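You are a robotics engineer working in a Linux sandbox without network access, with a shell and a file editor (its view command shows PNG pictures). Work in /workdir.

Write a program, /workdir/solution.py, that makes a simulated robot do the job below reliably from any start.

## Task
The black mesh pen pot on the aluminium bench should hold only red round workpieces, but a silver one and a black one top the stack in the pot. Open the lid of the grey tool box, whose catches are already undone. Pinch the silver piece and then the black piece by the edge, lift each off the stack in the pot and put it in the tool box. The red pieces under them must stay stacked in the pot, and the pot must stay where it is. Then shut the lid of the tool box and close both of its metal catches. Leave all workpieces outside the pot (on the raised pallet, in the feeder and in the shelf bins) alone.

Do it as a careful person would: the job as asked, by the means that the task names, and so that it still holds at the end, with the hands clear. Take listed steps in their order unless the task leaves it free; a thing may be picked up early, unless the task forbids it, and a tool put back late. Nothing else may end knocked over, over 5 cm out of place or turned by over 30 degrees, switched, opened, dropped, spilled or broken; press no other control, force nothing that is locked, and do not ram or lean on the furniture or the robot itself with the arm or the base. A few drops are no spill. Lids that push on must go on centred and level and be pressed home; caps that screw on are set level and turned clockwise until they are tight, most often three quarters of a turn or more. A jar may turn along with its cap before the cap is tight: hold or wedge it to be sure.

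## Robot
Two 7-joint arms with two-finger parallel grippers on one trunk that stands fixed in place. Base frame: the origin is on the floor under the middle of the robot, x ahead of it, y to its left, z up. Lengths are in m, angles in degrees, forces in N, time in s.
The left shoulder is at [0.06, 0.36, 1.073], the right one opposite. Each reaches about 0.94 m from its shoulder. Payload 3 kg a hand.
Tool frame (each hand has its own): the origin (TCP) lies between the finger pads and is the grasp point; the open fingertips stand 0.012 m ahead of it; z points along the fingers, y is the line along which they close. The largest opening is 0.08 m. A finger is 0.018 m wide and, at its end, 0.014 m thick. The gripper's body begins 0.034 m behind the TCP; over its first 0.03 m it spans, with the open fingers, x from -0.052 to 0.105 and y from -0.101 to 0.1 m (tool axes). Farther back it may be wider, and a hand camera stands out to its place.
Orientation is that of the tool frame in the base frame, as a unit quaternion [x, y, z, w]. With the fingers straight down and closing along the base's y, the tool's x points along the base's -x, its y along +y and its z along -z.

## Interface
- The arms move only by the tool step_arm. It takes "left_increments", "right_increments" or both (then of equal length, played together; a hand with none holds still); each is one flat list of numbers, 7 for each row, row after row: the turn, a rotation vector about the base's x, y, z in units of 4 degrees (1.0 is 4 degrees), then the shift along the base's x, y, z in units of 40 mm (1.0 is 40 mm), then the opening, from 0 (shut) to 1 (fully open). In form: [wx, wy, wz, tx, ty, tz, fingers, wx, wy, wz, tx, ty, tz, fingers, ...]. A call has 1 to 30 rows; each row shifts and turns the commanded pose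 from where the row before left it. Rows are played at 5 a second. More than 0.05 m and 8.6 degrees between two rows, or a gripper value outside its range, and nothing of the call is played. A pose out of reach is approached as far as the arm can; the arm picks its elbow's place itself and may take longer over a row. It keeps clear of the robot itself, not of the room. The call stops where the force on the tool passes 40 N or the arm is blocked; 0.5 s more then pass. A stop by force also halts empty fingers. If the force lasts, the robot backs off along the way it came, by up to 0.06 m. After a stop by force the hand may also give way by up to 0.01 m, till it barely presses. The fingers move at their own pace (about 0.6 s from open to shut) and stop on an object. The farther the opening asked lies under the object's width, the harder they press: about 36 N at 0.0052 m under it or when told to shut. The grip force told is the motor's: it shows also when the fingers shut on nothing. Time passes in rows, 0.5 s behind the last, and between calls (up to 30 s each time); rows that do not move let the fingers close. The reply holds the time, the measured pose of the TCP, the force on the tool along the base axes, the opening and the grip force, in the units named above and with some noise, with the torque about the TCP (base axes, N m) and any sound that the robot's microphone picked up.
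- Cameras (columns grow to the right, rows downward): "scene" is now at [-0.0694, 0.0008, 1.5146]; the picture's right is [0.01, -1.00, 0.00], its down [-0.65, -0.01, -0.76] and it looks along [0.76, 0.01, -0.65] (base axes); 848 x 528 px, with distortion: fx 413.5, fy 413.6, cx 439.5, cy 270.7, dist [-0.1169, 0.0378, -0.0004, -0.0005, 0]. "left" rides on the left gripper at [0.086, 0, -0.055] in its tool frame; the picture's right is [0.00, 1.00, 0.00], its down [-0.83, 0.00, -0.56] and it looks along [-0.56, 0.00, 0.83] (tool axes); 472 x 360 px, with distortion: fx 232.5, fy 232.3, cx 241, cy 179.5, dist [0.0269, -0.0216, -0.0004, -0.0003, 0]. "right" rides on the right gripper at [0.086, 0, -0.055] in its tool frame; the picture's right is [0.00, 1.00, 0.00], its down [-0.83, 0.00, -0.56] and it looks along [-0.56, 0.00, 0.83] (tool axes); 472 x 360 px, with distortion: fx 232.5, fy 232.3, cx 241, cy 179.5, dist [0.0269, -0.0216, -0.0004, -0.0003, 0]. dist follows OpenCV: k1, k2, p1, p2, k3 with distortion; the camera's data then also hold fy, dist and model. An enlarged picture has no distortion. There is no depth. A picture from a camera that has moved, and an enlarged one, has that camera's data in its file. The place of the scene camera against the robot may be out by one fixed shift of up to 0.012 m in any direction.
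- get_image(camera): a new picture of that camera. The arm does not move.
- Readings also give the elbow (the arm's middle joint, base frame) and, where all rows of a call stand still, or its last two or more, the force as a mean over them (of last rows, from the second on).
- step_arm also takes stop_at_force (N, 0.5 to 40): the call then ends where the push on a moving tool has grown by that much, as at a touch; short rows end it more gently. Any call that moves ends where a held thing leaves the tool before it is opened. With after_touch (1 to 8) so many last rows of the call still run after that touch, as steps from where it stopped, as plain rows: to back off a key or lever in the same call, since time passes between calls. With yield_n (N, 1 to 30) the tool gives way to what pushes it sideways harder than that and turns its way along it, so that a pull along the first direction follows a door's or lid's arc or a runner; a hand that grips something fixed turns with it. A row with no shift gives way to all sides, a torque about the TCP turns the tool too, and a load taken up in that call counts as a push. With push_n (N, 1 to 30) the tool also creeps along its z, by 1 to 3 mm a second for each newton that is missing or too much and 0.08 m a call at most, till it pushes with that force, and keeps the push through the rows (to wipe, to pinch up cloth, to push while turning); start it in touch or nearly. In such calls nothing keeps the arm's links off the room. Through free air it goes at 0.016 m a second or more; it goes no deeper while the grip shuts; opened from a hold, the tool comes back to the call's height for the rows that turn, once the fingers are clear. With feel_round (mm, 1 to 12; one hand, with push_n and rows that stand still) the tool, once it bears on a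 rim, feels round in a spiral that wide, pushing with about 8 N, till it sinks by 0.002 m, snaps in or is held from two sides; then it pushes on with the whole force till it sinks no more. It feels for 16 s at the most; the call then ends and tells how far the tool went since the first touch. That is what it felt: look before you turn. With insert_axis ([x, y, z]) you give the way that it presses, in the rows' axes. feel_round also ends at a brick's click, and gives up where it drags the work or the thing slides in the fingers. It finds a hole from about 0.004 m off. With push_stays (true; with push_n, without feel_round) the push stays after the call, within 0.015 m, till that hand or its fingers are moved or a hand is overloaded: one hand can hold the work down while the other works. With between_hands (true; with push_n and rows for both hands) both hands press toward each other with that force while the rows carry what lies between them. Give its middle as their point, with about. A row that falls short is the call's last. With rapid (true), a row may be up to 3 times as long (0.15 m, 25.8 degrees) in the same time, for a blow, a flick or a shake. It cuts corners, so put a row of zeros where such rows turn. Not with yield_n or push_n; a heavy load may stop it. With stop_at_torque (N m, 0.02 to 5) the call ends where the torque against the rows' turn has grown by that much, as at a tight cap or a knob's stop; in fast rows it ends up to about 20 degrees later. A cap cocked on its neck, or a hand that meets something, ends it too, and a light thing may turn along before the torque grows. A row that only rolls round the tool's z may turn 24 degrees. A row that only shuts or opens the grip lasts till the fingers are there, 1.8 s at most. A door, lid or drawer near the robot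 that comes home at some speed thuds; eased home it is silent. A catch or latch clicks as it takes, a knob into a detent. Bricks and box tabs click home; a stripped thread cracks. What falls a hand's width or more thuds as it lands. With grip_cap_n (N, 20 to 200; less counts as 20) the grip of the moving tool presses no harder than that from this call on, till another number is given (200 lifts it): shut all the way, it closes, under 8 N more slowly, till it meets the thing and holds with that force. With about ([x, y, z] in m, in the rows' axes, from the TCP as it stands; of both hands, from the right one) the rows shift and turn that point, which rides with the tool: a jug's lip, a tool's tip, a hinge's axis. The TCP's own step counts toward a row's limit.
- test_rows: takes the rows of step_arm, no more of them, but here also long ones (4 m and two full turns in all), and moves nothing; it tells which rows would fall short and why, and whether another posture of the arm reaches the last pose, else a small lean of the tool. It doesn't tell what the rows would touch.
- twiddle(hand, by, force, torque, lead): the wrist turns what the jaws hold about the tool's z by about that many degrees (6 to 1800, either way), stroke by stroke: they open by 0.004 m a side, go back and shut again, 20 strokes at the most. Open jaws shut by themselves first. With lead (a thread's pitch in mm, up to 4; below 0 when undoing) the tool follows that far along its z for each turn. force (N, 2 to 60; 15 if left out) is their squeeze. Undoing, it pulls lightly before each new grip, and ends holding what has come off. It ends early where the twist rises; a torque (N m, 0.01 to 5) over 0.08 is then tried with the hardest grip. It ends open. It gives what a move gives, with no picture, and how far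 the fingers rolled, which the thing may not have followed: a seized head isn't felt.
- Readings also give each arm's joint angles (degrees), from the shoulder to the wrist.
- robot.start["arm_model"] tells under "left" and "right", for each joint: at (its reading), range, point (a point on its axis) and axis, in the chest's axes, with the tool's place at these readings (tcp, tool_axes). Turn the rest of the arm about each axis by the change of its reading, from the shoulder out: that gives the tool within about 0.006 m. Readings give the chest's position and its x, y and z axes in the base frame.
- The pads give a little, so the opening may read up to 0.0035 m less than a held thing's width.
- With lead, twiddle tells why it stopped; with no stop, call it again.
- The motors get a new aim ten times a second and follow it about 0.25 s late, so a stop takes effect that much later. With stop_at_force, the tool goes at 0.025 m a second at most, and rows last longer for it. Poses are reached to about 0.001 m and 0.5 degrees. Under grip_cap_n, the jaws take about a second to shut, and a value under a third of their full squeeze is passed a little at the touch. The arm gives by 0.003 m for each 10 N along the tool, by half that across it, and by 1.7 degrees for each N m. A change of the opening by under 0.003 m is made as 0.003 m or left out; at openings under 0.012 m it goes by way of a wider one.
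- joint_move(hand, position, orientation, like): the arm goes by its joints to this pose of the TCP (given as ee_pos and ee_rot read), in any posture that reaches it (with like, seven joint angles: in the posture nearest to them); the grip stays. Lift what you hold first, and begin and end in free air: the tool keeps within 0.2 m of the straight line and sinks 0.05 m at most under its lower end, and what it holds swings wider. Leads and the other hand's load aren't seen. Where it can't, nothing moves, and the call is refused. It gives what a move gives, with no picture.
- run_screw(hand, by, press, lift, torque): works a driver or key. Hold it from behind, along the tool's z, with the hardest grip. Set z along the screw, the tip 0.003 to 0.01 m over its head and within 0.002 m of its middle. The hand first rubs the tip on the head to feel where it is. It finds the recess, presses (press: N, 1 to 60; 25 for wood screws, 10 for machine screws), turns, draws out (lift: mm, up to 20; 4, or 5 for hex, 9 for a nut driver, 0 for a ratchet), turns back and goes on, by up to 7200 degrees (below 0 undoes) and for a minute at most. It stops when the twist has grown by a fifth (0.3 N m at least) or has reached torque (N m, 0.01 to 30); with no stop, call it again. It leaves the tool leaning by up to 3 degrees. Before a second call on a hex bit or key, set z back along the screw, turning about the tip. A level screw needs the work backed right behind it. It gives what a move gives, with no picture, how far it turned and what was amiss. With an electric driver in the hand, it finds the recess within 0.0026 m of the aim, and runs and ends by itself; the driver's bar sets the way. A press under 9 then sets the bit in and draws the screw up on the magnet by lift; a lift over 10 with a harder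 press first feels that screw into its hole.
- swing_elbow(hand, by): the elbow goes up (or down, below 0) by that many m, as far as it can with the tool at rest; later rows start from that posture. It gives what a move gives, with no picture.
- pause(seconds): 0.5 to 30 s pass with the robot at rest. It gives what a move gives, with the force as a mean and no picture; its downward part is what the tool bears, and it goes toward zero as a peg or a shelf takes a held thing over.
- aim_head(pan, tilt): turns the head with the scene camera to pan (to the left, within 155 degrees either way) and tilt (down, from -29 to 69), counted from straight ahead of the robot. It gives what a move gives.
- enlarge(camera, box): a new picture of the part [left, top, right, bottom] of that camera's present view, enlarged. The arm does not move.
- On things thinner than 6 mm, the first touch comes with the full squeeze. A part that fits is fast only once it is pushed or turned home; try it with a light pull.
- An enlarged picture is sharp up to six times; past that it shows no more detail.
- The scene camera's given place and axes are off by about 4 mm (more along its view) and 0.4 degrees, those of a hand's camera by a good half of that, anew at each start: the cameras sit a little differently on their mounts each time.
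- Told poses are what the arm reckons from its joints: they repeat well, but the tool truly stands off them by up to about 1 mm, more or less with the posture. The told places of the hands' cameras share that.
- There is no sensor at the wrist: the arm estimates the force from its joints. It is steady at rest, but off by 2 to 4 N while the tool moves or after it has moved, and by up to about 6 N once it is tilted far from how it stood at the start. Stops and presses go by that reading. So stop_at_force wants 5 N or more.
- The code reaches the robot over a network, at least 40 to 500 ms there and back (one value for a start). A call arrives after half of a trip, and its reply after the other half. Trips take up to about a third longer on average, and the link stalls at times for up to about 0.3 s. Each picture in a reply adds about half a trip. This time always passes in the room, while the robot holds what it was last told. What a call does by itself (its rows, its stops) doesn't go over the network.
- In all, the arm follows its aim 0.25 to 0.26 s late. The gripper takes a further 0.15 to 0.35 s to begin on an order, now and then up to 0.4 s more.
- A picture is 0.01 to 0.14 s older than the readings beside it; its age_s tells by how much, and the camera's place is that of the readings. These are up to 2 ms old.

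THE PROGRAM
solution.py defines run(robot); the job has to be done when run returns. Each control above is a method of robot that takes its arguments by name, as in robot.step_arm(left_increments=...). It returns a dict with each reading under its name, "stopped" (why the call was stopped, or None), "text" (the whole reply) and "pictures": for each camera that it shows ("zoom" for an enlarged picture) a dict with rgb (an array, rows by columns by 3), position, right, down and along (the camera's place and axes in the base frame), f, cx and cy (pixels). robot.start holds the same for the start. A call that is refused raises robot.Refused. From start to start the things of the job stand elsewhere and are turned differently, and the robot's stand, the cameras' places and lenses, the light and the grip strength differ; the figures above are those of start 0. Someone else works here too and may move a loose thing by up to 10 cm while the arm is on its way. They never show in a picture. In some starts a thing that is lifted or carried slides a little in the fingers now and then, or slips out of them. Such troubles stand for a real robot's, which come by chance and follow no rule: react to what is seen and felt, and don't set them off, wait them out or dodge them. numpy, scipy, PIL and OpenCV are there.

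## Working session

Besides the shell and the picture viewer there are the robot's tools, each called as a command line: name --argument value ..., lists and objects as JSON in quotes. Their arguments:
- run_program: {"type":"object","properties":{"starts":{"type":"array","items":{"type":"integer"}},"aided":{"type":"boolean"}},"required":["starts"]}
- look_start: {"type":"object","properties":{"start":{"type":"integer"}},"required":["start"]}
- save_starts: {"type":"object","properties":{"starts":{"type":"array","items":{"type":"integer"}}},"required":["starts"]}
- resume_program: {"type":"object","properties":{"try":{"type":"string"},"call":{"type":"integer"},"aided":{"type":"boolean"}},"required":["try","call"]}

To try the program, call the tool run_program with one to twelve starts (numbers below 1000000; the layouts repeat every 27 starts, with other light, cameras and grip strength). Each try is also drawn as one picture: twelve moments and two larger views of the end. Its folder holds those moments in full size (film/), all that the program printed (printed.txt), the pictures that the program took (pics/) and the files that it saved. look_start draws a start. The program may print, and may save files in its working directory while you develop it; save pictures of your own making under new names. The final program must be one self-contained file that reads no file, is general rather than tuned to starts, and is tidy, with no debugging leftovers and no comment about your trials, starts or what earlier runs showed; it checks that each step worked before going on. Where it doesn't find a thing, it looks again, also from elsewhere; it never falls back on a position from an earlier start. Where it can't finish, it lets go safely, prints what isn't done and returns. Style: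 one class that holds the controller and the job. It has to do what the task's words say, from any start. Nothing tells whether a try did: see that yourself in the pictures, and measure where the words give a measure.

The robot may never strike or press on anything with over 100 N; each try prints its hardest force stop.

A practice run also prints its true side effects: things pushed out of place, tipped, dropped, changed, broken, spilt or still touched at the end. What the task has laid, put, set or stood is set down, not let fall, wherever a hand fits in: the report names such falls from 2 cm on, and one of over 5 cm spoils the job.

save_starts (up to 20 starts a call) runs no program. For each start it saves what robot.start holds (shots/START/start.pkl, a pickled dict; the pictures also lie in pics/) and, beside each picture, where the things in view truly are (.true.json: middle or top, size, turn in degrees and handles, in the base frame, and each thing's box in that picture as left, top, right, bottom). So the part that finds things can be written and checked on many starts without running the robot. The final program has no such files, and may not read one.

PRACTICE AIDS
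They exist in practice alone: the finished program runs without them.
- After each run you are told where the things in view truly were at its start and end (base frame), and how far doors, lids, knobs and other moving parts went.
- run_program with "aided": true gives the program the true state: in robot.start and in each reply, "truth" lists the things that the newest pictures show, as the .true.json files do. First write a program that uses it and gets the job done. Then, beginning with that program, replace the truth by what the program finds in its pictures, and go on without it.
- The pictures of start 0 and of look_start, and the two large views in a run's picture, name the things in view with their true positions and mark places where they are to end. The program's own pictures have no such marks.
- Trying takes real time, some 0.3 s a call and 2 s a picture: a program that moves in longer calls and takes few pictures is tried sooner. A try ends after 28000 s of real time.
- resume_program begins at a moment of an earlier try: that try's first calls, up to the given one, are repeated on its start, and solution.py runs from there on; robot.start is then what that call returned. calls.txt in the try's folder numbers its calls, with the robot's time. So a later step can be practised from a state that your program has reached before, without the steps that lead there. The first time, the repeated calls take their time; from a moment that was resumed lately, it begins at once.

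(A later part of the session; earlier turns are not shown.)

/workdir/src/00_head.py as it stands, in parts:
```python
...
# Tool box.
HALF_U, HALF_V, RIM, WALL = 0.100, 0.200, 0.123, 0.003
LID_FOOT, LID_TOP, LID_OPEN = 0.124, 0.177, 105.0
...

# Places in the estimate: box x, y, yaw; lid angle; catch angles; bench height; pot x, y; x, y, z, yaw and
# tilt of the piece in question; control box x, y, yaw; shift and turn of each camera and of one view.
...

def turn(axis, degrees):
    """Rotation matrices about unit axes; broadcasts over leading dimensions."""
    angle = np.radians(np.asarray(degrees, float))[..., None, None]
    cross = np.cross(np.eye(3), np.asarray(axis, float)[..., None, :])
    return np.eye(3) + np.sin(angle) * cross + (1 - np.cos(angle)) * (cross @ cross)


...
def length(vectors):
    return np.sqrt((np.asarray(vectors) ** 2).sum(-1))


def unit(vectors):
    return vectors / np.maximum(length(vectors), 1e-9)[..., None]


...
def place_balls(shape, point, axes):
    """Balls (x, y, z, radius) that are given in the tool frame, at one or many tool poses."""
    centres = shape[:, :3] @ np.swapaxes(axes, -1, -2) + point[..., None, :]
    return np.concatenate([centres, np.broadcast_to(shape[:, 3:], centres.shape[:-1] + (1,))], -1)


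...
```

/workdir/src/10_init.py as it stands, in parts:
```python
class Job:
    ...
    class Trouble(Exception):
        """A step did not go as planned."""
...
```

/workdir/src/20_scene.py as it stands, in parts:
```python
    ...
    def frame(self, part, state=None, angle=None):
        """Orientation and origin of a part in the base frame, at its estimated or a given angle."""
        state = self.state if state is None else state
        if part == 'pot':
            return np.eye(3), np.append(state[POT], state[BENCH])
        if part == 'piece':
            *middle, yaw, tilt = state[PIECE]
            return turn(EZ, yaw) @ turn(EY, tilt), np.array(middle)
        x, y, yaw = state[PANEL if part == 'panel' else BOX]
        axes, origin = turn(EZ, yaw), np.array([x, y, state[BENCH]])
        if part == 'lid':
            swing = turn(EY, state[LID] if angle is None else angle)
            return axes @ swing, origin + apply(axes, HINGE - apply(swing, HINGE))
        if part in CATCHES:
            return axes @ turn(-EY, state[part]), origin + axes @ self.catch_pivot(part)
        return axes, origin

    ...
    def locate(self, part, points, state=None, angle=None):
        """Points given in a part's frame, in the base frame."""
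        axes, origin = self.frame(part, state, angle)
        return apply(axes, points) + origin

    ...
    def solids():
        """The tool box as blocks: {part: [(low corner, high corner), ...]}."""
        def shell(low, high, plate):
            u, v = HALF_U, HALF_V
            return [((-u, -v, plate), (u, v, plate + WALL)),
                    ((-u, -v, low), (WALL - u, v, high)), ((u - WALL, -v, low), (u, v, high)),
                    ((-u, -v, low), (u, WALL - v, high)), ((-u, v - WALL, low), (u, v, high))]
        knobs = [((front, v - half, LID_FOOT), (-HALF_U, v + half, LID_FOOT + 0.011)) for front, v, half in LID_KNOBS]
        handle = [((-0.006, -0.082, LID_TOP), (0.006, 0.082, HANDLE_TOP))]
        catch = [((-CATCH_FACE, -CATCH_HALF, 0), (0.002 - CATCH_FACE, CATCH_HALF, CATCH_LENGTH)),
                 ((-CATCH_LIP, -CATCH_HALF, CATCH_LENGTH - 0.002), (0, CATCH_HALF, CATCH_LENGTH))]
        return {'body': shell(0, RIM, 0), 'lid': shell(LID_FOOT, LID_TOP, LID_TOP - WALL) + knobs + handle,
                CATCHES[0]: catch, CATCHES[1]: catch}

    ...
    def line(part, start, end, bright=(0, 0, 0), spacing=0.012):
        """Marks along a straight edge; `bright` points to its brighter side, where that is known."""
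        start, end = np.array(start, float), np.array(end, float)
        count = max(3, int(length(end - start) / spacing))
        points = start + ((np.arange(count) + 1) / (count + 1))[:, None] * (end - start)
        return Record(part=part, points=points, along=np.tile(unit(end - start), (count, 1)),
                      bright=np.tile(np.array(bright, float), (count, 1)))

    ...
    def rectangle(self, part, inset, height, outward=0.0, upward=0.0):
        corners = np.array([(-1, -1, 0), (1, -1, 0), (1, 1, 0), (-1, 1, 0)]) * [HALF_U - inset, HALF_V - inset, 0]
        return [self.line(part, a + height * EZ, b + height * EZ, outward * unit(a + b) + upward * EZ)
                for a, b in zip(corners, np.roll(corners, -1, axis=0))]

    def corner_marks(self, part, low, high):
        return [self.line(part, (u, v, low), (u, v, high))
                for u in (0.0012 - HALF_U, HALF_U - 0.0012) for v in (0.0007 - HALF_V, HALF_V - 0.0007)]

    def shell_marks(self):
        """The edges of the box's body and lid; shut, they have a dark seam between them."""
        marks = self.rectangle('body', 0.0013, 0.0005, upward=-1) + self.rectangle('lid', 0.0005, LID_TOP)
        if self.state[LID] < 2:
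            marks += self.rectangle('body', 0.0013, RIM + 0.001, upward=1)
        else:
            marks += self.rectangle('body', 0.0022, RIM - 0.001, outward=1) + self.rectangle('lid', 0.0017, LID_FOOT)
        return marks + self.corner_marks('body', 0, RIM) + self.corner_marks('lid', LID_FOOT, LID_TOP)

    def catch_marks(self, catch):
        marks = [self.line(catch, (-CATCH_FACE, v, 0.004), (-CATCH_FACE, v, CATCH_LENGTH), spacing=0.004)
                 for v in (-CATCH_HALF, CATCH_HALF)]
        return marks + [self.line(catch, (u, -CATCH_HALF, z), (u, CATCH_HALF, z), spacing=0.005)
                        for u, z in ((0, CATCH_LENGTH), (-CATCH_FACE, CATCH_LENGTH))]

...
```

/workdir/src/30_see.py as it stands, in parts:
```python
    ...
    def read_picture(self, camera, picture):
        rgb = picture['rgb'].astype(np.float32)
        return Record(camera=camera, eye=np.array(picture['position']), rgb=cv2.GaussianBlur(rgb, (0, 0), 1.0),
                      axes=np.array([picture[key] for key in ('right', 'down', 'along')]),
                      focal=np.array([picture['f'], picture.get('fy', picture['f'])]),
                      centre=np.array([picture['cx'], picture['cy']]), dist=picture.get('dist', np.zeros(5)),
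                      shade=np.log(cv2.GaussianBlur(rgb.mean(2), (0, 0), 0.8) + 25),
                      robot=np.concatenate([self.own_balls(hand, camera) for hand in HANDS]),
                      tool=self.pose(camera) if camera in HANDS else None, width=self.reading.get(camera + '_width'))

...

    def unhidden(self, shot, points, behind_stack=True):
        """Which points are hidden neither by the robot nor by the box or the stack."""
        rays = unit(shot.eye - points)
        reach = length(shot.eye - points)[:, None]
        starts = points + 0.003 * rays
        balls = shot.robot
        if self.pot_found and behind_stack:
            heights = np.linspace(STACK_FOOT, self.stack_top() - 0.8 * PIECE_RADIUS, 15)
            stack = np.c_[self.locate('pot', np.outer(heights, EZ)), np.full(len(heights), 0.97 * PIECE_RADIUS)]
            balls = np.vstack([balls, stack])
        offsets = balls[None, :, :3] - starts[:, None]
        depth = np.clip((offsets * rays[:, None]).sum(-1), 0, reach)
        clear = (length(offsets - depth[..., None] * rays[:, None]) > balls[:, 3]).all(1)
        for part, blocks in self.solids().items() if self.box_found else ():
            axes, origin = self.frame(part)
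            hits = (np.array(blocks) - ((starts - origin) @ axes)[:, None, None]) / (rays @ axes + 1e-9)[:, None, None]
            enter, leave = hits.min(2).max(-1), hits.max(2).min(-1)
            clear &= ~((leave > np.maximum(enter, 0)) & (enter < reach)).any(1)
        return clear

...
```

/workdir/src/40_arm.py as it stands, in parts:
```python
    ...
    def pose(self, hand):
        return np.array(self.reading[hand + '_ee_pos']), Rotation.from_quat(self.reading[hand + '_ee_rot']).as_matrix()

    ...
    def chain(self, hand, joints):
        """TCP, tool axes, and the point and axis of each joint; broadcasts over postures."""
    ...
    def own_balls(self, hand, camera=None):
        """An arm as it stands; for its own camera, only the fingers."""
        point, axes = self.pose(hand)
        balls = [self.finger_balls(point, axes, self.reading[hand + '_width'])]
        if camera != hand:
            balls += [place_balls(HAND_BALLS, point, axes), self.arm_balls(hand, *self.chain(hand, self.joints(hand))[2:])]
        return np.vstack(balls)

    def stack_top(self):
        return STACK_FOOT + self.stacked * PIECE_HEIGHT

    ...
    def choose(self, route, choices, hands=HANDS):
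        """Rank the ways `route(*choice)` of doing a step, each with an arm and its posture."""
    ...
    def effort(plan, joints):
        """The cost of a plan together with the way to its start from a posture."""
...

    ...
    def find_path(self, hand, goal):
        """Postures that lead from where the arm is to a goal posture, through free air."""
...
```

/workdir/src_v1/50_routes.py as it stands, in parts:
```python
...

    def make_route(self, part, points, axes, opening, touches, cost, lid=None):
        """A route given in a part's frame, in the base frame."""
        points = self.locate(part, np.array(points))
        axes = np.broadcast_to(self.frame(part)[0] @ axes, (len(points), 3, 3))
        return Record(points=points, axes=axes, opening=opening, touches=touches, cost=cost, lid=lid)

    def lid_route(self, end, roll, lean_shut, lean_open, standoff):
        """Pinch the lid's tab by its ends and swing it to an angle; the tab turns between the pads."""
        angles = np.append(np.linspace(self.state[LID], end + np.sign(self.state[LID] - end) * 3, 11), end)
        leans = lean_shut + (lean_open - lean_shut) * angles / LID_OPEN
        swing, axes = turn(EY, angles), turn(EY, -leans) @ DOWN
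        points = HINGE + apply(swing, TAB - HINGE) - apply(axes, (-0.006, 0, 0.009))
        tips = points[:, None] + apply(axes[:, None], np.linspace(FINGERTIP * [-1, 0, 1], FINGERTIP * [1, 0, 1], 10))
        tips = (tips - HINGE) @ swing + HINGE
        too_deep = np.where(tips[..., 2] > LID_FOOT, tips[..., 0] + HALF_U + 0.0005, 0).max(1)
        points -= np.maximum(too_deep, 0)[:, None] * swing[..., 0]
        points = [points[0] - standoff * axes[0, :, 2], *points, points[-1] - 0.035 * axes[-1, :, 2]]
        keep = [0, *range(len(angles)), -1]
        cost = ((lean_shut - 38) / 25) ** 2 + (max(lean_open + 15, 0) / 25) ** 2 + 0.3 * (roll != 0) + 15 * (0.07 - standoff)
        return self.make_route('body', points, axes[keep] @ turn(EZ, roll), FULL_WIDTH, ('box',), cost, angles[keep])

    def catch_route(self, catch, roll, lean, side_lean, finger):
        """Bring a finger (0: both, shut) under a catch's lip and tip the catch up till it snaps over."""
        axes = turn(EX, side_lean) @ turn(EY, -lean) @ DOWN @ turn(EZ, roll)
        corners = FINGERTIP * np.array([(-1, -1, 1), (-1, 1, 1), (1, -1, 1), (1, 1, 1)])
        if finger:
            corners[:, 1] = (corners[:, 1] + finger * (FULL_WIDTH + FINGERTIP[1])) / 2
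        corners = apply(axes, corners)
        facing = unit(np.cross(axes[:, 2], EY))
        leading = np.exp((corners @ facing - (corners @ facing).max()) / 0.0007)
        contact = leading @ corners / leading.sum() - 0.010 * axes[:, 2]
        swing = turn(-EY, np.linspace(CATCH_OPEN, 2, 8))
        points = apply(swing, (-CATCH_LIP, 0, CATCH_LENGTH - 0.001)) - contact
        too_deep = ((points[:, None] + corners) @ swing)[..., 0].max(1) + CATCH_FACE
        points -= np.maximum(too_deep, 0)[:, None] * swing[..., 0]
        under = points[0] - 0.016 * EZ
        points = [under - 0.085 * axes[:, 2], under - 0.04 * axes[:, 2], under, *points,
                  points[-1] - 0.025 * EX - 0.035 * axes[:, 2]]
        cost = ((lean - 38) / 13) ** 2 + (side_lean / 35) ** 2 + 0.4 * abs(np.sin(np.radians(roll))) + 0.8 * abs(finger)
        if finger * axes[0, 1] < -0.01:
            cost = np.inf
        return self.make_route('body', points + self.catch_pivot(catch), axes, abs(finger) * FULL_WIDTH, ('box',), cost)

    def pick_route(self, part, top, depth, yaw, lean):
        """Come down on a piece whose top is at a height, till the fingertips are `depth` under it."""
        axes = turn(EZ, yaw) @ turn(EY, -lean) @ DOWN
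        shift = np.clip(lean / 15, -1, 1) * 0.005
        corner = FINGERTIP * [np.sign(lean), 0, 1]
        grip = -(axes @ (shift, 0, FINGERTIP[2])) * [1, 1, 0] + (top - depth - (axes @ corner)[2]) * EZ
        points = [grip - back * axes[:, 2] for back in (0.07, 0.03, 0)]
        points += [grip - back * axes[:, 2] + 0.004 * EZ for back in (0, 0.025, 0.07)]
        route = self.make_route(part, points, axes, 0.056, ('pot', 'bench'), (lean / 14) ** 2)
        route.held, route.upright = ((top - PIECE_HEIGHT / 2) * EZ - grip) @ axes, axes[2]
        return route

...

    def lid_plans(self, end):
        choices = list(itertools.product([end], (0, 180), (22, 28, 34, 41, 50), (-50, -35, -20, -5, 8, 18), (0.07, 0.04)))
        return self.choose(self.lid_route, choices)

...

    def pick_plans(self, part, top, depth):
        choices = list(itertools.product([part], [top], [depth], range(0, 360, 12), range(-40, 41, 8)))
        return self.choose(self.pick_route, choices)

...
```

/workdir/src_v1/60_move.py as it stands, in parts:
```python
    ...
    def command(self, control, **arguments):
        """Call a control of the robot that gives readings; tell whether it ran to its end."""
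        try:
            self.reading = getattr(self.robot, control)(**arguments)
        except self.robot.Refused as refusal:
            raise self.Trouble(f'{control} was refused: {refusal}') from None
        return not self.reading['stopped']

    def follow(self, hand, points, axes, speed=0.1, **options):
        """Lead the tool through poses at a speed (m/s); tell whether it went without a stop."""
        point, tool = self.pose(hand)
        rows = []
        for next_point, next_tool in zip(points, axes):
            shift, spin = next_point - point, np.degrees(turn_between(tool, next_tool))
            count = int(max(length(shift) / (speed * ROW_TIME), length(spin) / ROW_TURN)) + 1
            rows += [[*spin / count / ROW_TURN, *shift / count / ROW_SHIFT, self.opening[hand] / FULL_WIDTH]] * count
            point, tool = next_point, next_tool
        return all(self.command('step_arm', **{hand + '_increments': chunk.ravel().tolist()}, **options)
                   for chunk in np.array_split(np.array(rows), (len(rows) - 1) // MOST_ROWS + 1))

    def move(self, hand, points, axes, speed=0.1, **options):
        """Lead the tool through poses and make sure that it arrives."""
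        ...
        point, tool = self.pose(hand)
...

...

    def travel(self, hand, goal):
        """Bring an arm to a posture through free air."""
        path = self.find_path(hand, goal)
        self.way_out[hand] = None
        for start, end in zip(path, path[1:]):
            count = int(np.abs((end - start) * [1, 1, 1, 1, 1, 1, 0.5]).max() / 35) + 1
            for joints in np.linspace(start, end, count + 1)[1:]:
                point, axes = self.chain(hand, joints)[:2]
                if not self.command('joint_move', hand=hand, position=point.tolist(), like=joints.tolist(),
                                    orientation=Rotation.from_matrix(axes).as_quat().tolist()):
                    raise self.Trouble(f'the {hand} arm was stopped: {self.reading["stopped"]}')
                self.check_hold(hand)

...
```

```bash
cd /workdir; cat > ed.py <<'EOF'
def sub(f,a,b,n=1):
    f=[x for x in __import__('glob').glob('/workdir/src/'+f+'*')][0] if not f.startswith('/') and f[0].isdigit() else f
    s=open(f).read(); assert s.count(a)>=1,(f,a); open(f,'w').write(s.replace(a,b) if n==0 else s.replace(a,b,n))
def cut(f,a,b,new):
    f=[x for x in __import__('glob').glob('/workdir/src/'+f+'*')][0] if f[0].isdigit() else f
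    s=open(f).read(); i=s.index(a); k=len(s) if b is None else s.index(b,i); open(f,'w').write(s[:i]+new+s[k:])
EOF
python3 - <<'EOF'
from ed import *
sub('00',"HALF_U, HALF_V, RIM, WALL = 0.100, 0.200, 0.123, 0.003","HALF_U, HALF_V, RIM, WALL = 0.0987, 0.1993, 0.123, 0.003")
cut('00',"# Places in the estimate","\n\ndef turn(","""# Places in the estimate: box x, y, yaw; lid angle; catch angles; bench height; pot x, y; middle and axis
# of the piece in question; control box x, y, yaw; shift and turn of each camera and of a single view.
BOX, LID, CATCHES, BENCH = [0, 1, 2], 3, [4, 5], 6
POT, PIECE, PANEL = [7, 8], list(range(9, 15)), [15, 16, 17]
CAMERA = {name: list(range(18 + 6 * i, 24 + 6 * i)) for i, name in enumerate(('scene', *HANDS))}
VIEW = list(range(36, 42))
""")
sub('20',"""            *middle, yaw, tilt = state[PIECE]
            return turn(EZ, yaw) @ turn(EY, tilt), np.array(middle)
""","""            middle, axis = state[PIECE[:3]], unit(state[PIECE[3:]])
            across = unit(np.cross(axis, (1, 0.3, -1.6)))
            return np.column_stack([across, np.cross(axis, across), axis]), middle
""")
sub('20',"return {'body': shell(0, RIM, 0), 'lid': shell(LID_FOOT, LID_TOP, LID_TOP - WALL) + knobs + handle,","return {'body': walls(0, RIM), 'lid': walls(LID_FOOT, LID_TOP) + roof + knobs + handle,")
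cut('20',"        def shell(low","        knobs =","""        u, v = HALF_U, HALF_V

        def walls(low, high):
            return [((-u, -v, low), (WALL - u, v, high)), ((u - WALL, -v, low), (u, v, high)),
                    ((-u, -v, low), (u, WALL - v, high)), ((-u, v - WALL, low), (u, v, high))]
        roof = [((-u, -v, LID_TOP - WALL), (u, v, LID_TOP))]
""")
sub('20',"knobs = [((front, v - half, LID_FOOT), (-HALF_U, v + half, LID_FOOT + 0.011)) for front, v, half in LID_KNOBS]",
"knobs = [((front, at - half, LID_FOOT), (-u, at + half, LID_FOOT + 0.011)) for front, at, half in LID_KNOBS]")
cut('20',"    def corner_marks","    def catch_marks",'''    def shell_marks(self):
        """The edges of the box's body and lid; shut, they have a dark seam between them."""
        marks = self.rectangle('body', 0, 0.0005, upward=-1) + self.rectangle('lid', -0.0005, LID_TOP)
        if self.state[LID] < 2:
            marks += self.rectangle('body', 0, RIM + 0.001, upward=1)
        else:
            marks += self.rectangle('body', 0.0018, RIM, outward=1) + self.rectangle('lid', 0.0004, LID_FOOT)
        for u, v in itertools.product((-HALF_U, HALF_U), (-HALF_V, HALF_V)):
            marks += [self.line('body', (u, v, 0), (u, v, RIM)), self.line('lid', (u, v, LID_FOOT), (u, v, LID_TOP))]
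        return marks

''')
sub('30',"robot=np.concatenate([self.own_balls(hand, camera) for hand in HANDS]),","robot=np.concatenate([self.own_balls(hand, camera) for hand in HANDS]), pieces=self.piece_balls(),")
cut('30',"    def unhidden","        offsets =",'''    def unhidden(self, shot, points, by_pieces=True):
        """Which points are hidden neither by the robot nor by the box or the pieces."""
        rays = unit(shot.eye - points)
        reach = length(shot.eye - points)[:, None]
        starts = points + 0.003 * rays
        balls = np.vstack([shot.robot, self.piece_balls()]) if by_pieces else shot.robot
''')
sub('30',", pieces=self.piece_balls(),",",")
sub('40',"    def stack_top(self):",'''    def piece_balls(self):
        """The stack and any piece in a hand as balls."""
        heights = np.linspace(STACK_FOOT, self.stack_top() - 0.85 * PIECE_RADIUS, 15 * self.pot_found)
        balls = [np.c_[self.locate('pot', np.outer(heights, EZ)), np.full(len(heights), 0.97 * PIECE_RADIUS)]]
        return np.vstack(balls + [place_balls(np.append(self.held[hand].middle, 0.023)[None], *self.pose(hand))
                                  for hand in HANDS if self.held[hand]])

    def stack_top(self):''')
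sub('50',"tips[..., 0] + HALF_U + 0.0005","tips[..., 0] + HALF_U + 0.002")
cut('50',"    def make_route","    def lid_route",'''    def box_route(self, points, axes, opening, touches, cost, lid=None):
        """A route given in the box's frame, in the base frame; the fingers may come near what it `touches`."""
        points = self.locate('body', np.array(points))
        axes = np.broadcast_to(self.frame('body')[0] @ axes, (len(points), 3, 3))
        return Record(points=points, axes=axes, opening=opening, touches=touches, cost=cost, lid=lid)

''')
sub('50',"self.make_route('body', ","self.box_route(",0)
sub('50',"under = points[0] - 0.016 * EZ","under = points[0] - 0.011 * unit(facing * np.sign(facing[2]))")
cut('50',"    def pick_route","    def lid_plans",'''    def pick_route(self, yaw, lean):
        """Come down on the piece till the fingertips are past its middle, or on the pot's rim."""
        axes = turn(EZ, yaw) @ turn(EY, -lean) @ DOWN
        middle, axis = self.state[PIECE[:3]], unit(self.state[PIECE[3:]])
        in_pot = length(middle - self.locate('pot', POT_HEIGHT * EZ)) < POT_RADIUS + 0.015
        rest = self.state[BENCH] + (POT_HEIGHT if in_pot else WALL)
        pad = (np.clip(lean / 15, -1, 1) * 0.005, 0, FINGERTIP[2])
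        lowest = (axes @ (FINGERTIP * [np.sign(lean), 0, 1]))[2]
        grip = np.append((middle - axes @ pad)[:2], max(middle[2] - 0.008, rest) - lowest)
        points = [grip - back * axes[:, 2] for back in (0.07, 0.03, 0)]
        points += [grip - back * axes[:, 2] + 0.004 * EZ for back in (0, 0.025, 0.07)]
        skew = np.degrees(np.arcsin(min(abs(axes[:, 1] @ axis), 1)))
        hold = Record(middle=(middle - grip) @ axes, axis=axis @ axes, width=2 * PIECE_RADIUS if skew < 45 else PIECE_HEIGHT)
        return Record(points=np.array(points), axes=np.array([axes] * len(points)), opening=hold.width + 0.016,
                      touches=('pot', 'bench') if in_pot else ('bench',), lid=None, hold=hold,
                      cost=(lean / 14) ** 2 + (min(skew, 93 - skew) / 6) ** 2, on_rim=in_pot and rest > middle[2] - 0.008)

    def stow_route(self, hold, u, v, yaw, lean, side_lean):
        """Set a piece on the box's floor; `hold` gives its middle and axis in the tool frame."""
        axes = turn(EZ, yaw) @ turn(EY, -lean) @ turn(EX, side_lean) @ DOWN
        tilt = np.arccos(min(abs((axes @ hold.axis)[2]), 1))
        middle = np.array([u, v, WALL + PIECE_HEIGHT / 2 * np.cos(tilt) + PIECE_RADIUS * np.sin(tilt)])
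        point = middle - axes @ hold.middle
        point[2] = max(point[2], WALL + np.abs(axes[2]) @ (FINGERTIP + hold.width / 2 * EY))
        points = [point + height * unit(EZ - axes[:, 2]) for height in (0.15, 0.10, 0.06)] + [point + 0.02 * EZ, point]
        cost = (np.degrees(min(tilt, np.pi / 2 - tilt)) / 12) ** 2
        return self.box_route(points, axes, hold.width + 0.016, ('box', 'bench'), cost)

    def view_route(self, target, distance, yaw, lean):
        """Hold a hand's camera on a point."""
        axes = turn(EZ, yaw) @ turn(EY, -lean) @ DOWN
        sight = axes @ LENS_AXIS
        point = target - distance * sight - axes @ LENS
        return Record(points=point[None], axes=axes[None], opening=FULL_WIDTH, touches=(), lid=None, cost=12 * (1 + sight[2]))

''')
cut('50',"    def pick_plans",None,'''    def view_plans(self, target, distance):
        choices = list(itertools.product([target], [distance], range(0, 360, 30), range(-40, 41, 10)))
        return self.choose(self.view_route, choices)

    def stow_plans(self, hand, hold):
        choices = list(itertools.product([hold], (-0.055, -0.04, -0.025, -0.01, 0.01, 0.025, 0.04), (-0.075, -0.03, 0.03, 0.075),
                                         (0, 180), range(-24, 25, 8), (0, -14, 14)))
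        return self.choose(self.stow_route, choices, [hand])

    def pick_plans(self):
        """Ways to pick the piece up, ranked together with the best way to stow it afterwards."""
        axis = self.state[PIECE[3:]]
        yaws = np.degrees(np.arctan2(axis[1], axis[0])) + np.arange(0, 360, 10)
        ranked, stows = [], {}
        for plan in self.choose(self.pick_route, list(itertools.product(yaws, range(-40, 41, 8)))):
            if ranked and plan.cost > ranked[0].cost - 1:
                continue
            hold = self.pick_route(*plan.choice).hold
            kind = (plan.hand, *np.rint(8 * hold.axis))
            if kind not in stows:
                stows[kind] = self.stow_plans(plan.hand, hold)
            if stows[kind]:
                plan.cost += min(self.effort(stow, plan.path[-1]) for stow in stows[kind])
                ranked = sorted(ranked + [plan], key=lambda known: self.effort(known, self.joints(known.hand)))
        return ranked

''')
sub('60',"        return not self.reading['stopped']","        self.clicked |= 'click' in self.reading['text']\n        return not self.reading['stopped']")
cut('60',"    def travel",None,'''    def swing(self, hand, goal, splits=2):
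        """Move the joints evenly to a posture nearby; in shorter steps or by rows, if that is refused."""
        point, axes = self.chain(hand, goal)[:2]
        try:
            arrived = self.command('joint_move', hand=hand, position=point.tolist(), like=goal.tolist(),
                                   orientation=Rotation.from_matrix(axes).as_quat().tolist())
        except self.Trouble:
            between = np.linspace(self.joints(hand), goal, 4)[1:]
            if not splits:
                return self.move(hand, *self.chain(hand, between)[:2])
            for joints in between:
                self.swing(hand, joints, splits - 1)
            return None
        self.check_hold(hand)
        if not arrived:
            raise self.Trouble(f'the {hand} arm was stopped: {self.reading["stopped"]}')
        return None

    def travel(self, hand, goal):
        """Bring an arm to a posture through free air."""
        path = self.find_path(hand, goal)
        for start, end in zip(path, path[1:]):
            self.way_out[hand] = self.pose(hand)
            count = int(np.abs((end - start) * [1, 1, 1, 1, 1, 1, 0.5]).max() / 35) + 1
            for joints in np.linspace(start, end, count + 1)[1:]:
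                self.way_out[hand] = self.pose(hand)
                self.swing(hand, joints)
        self.way_out[hand] = None

    def park(self, hand):
        if np.abs(self.joints(hand) - self.rest[hand]).max() > 3:
            self.travel(hand, self.rest[hand])

    def check_hold(self, hand):
        """Make sure that the piece is still between the fingers."""
        if self.held[hand] and abs(self.reading[hand + '_width'] - self.held[hand].width) > 0.006:
            self.held[hand], self.dropped_at = None, self.pose(hand)[0]
            raise self.Trouble('the piece is not between the fingers')

    def back_off(self):
        """Let go of all but a held piece, and take the hands back the way they came."""
        for hand in HANDS:
            if self.way_out[hand] is not None:
                if not self.held[hand] and self.reading[hand + '_width'] > self.opening[hand] + 0.003:
                    self.grip(hand, min(self.reading[hand + '_width'] + 0.016, FULL_WIDTH))
                point, axes = self.way_out[hand]
                self.way_out[hand] = None
                self.follow(hand, [point], [axes], speed=0.06)

''')
sub('60',"            self.way_out[hand] = self.pose(hand)\n            count","            count")
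sub('60',"""        return all(self.command('step_arm', **{hand + '_increments': chunk.ravel().tolist()}, **options)
                   for chunk in np.array_split(np.array(rows), (len(rows) - 1) // MOST_ROWS + 1))
""","""        arrived = all(self.command('step_arm', **{hand + '_increments': chunk.ravel().tolist()}, **options)
                      for chunk in np.array_split(np.array(rows), (len(rows) - 1) // MOST_ROWS + 1))
        self.check_hold(hand)
        return arrived
""")
EOF
```

```text
(no output)
```

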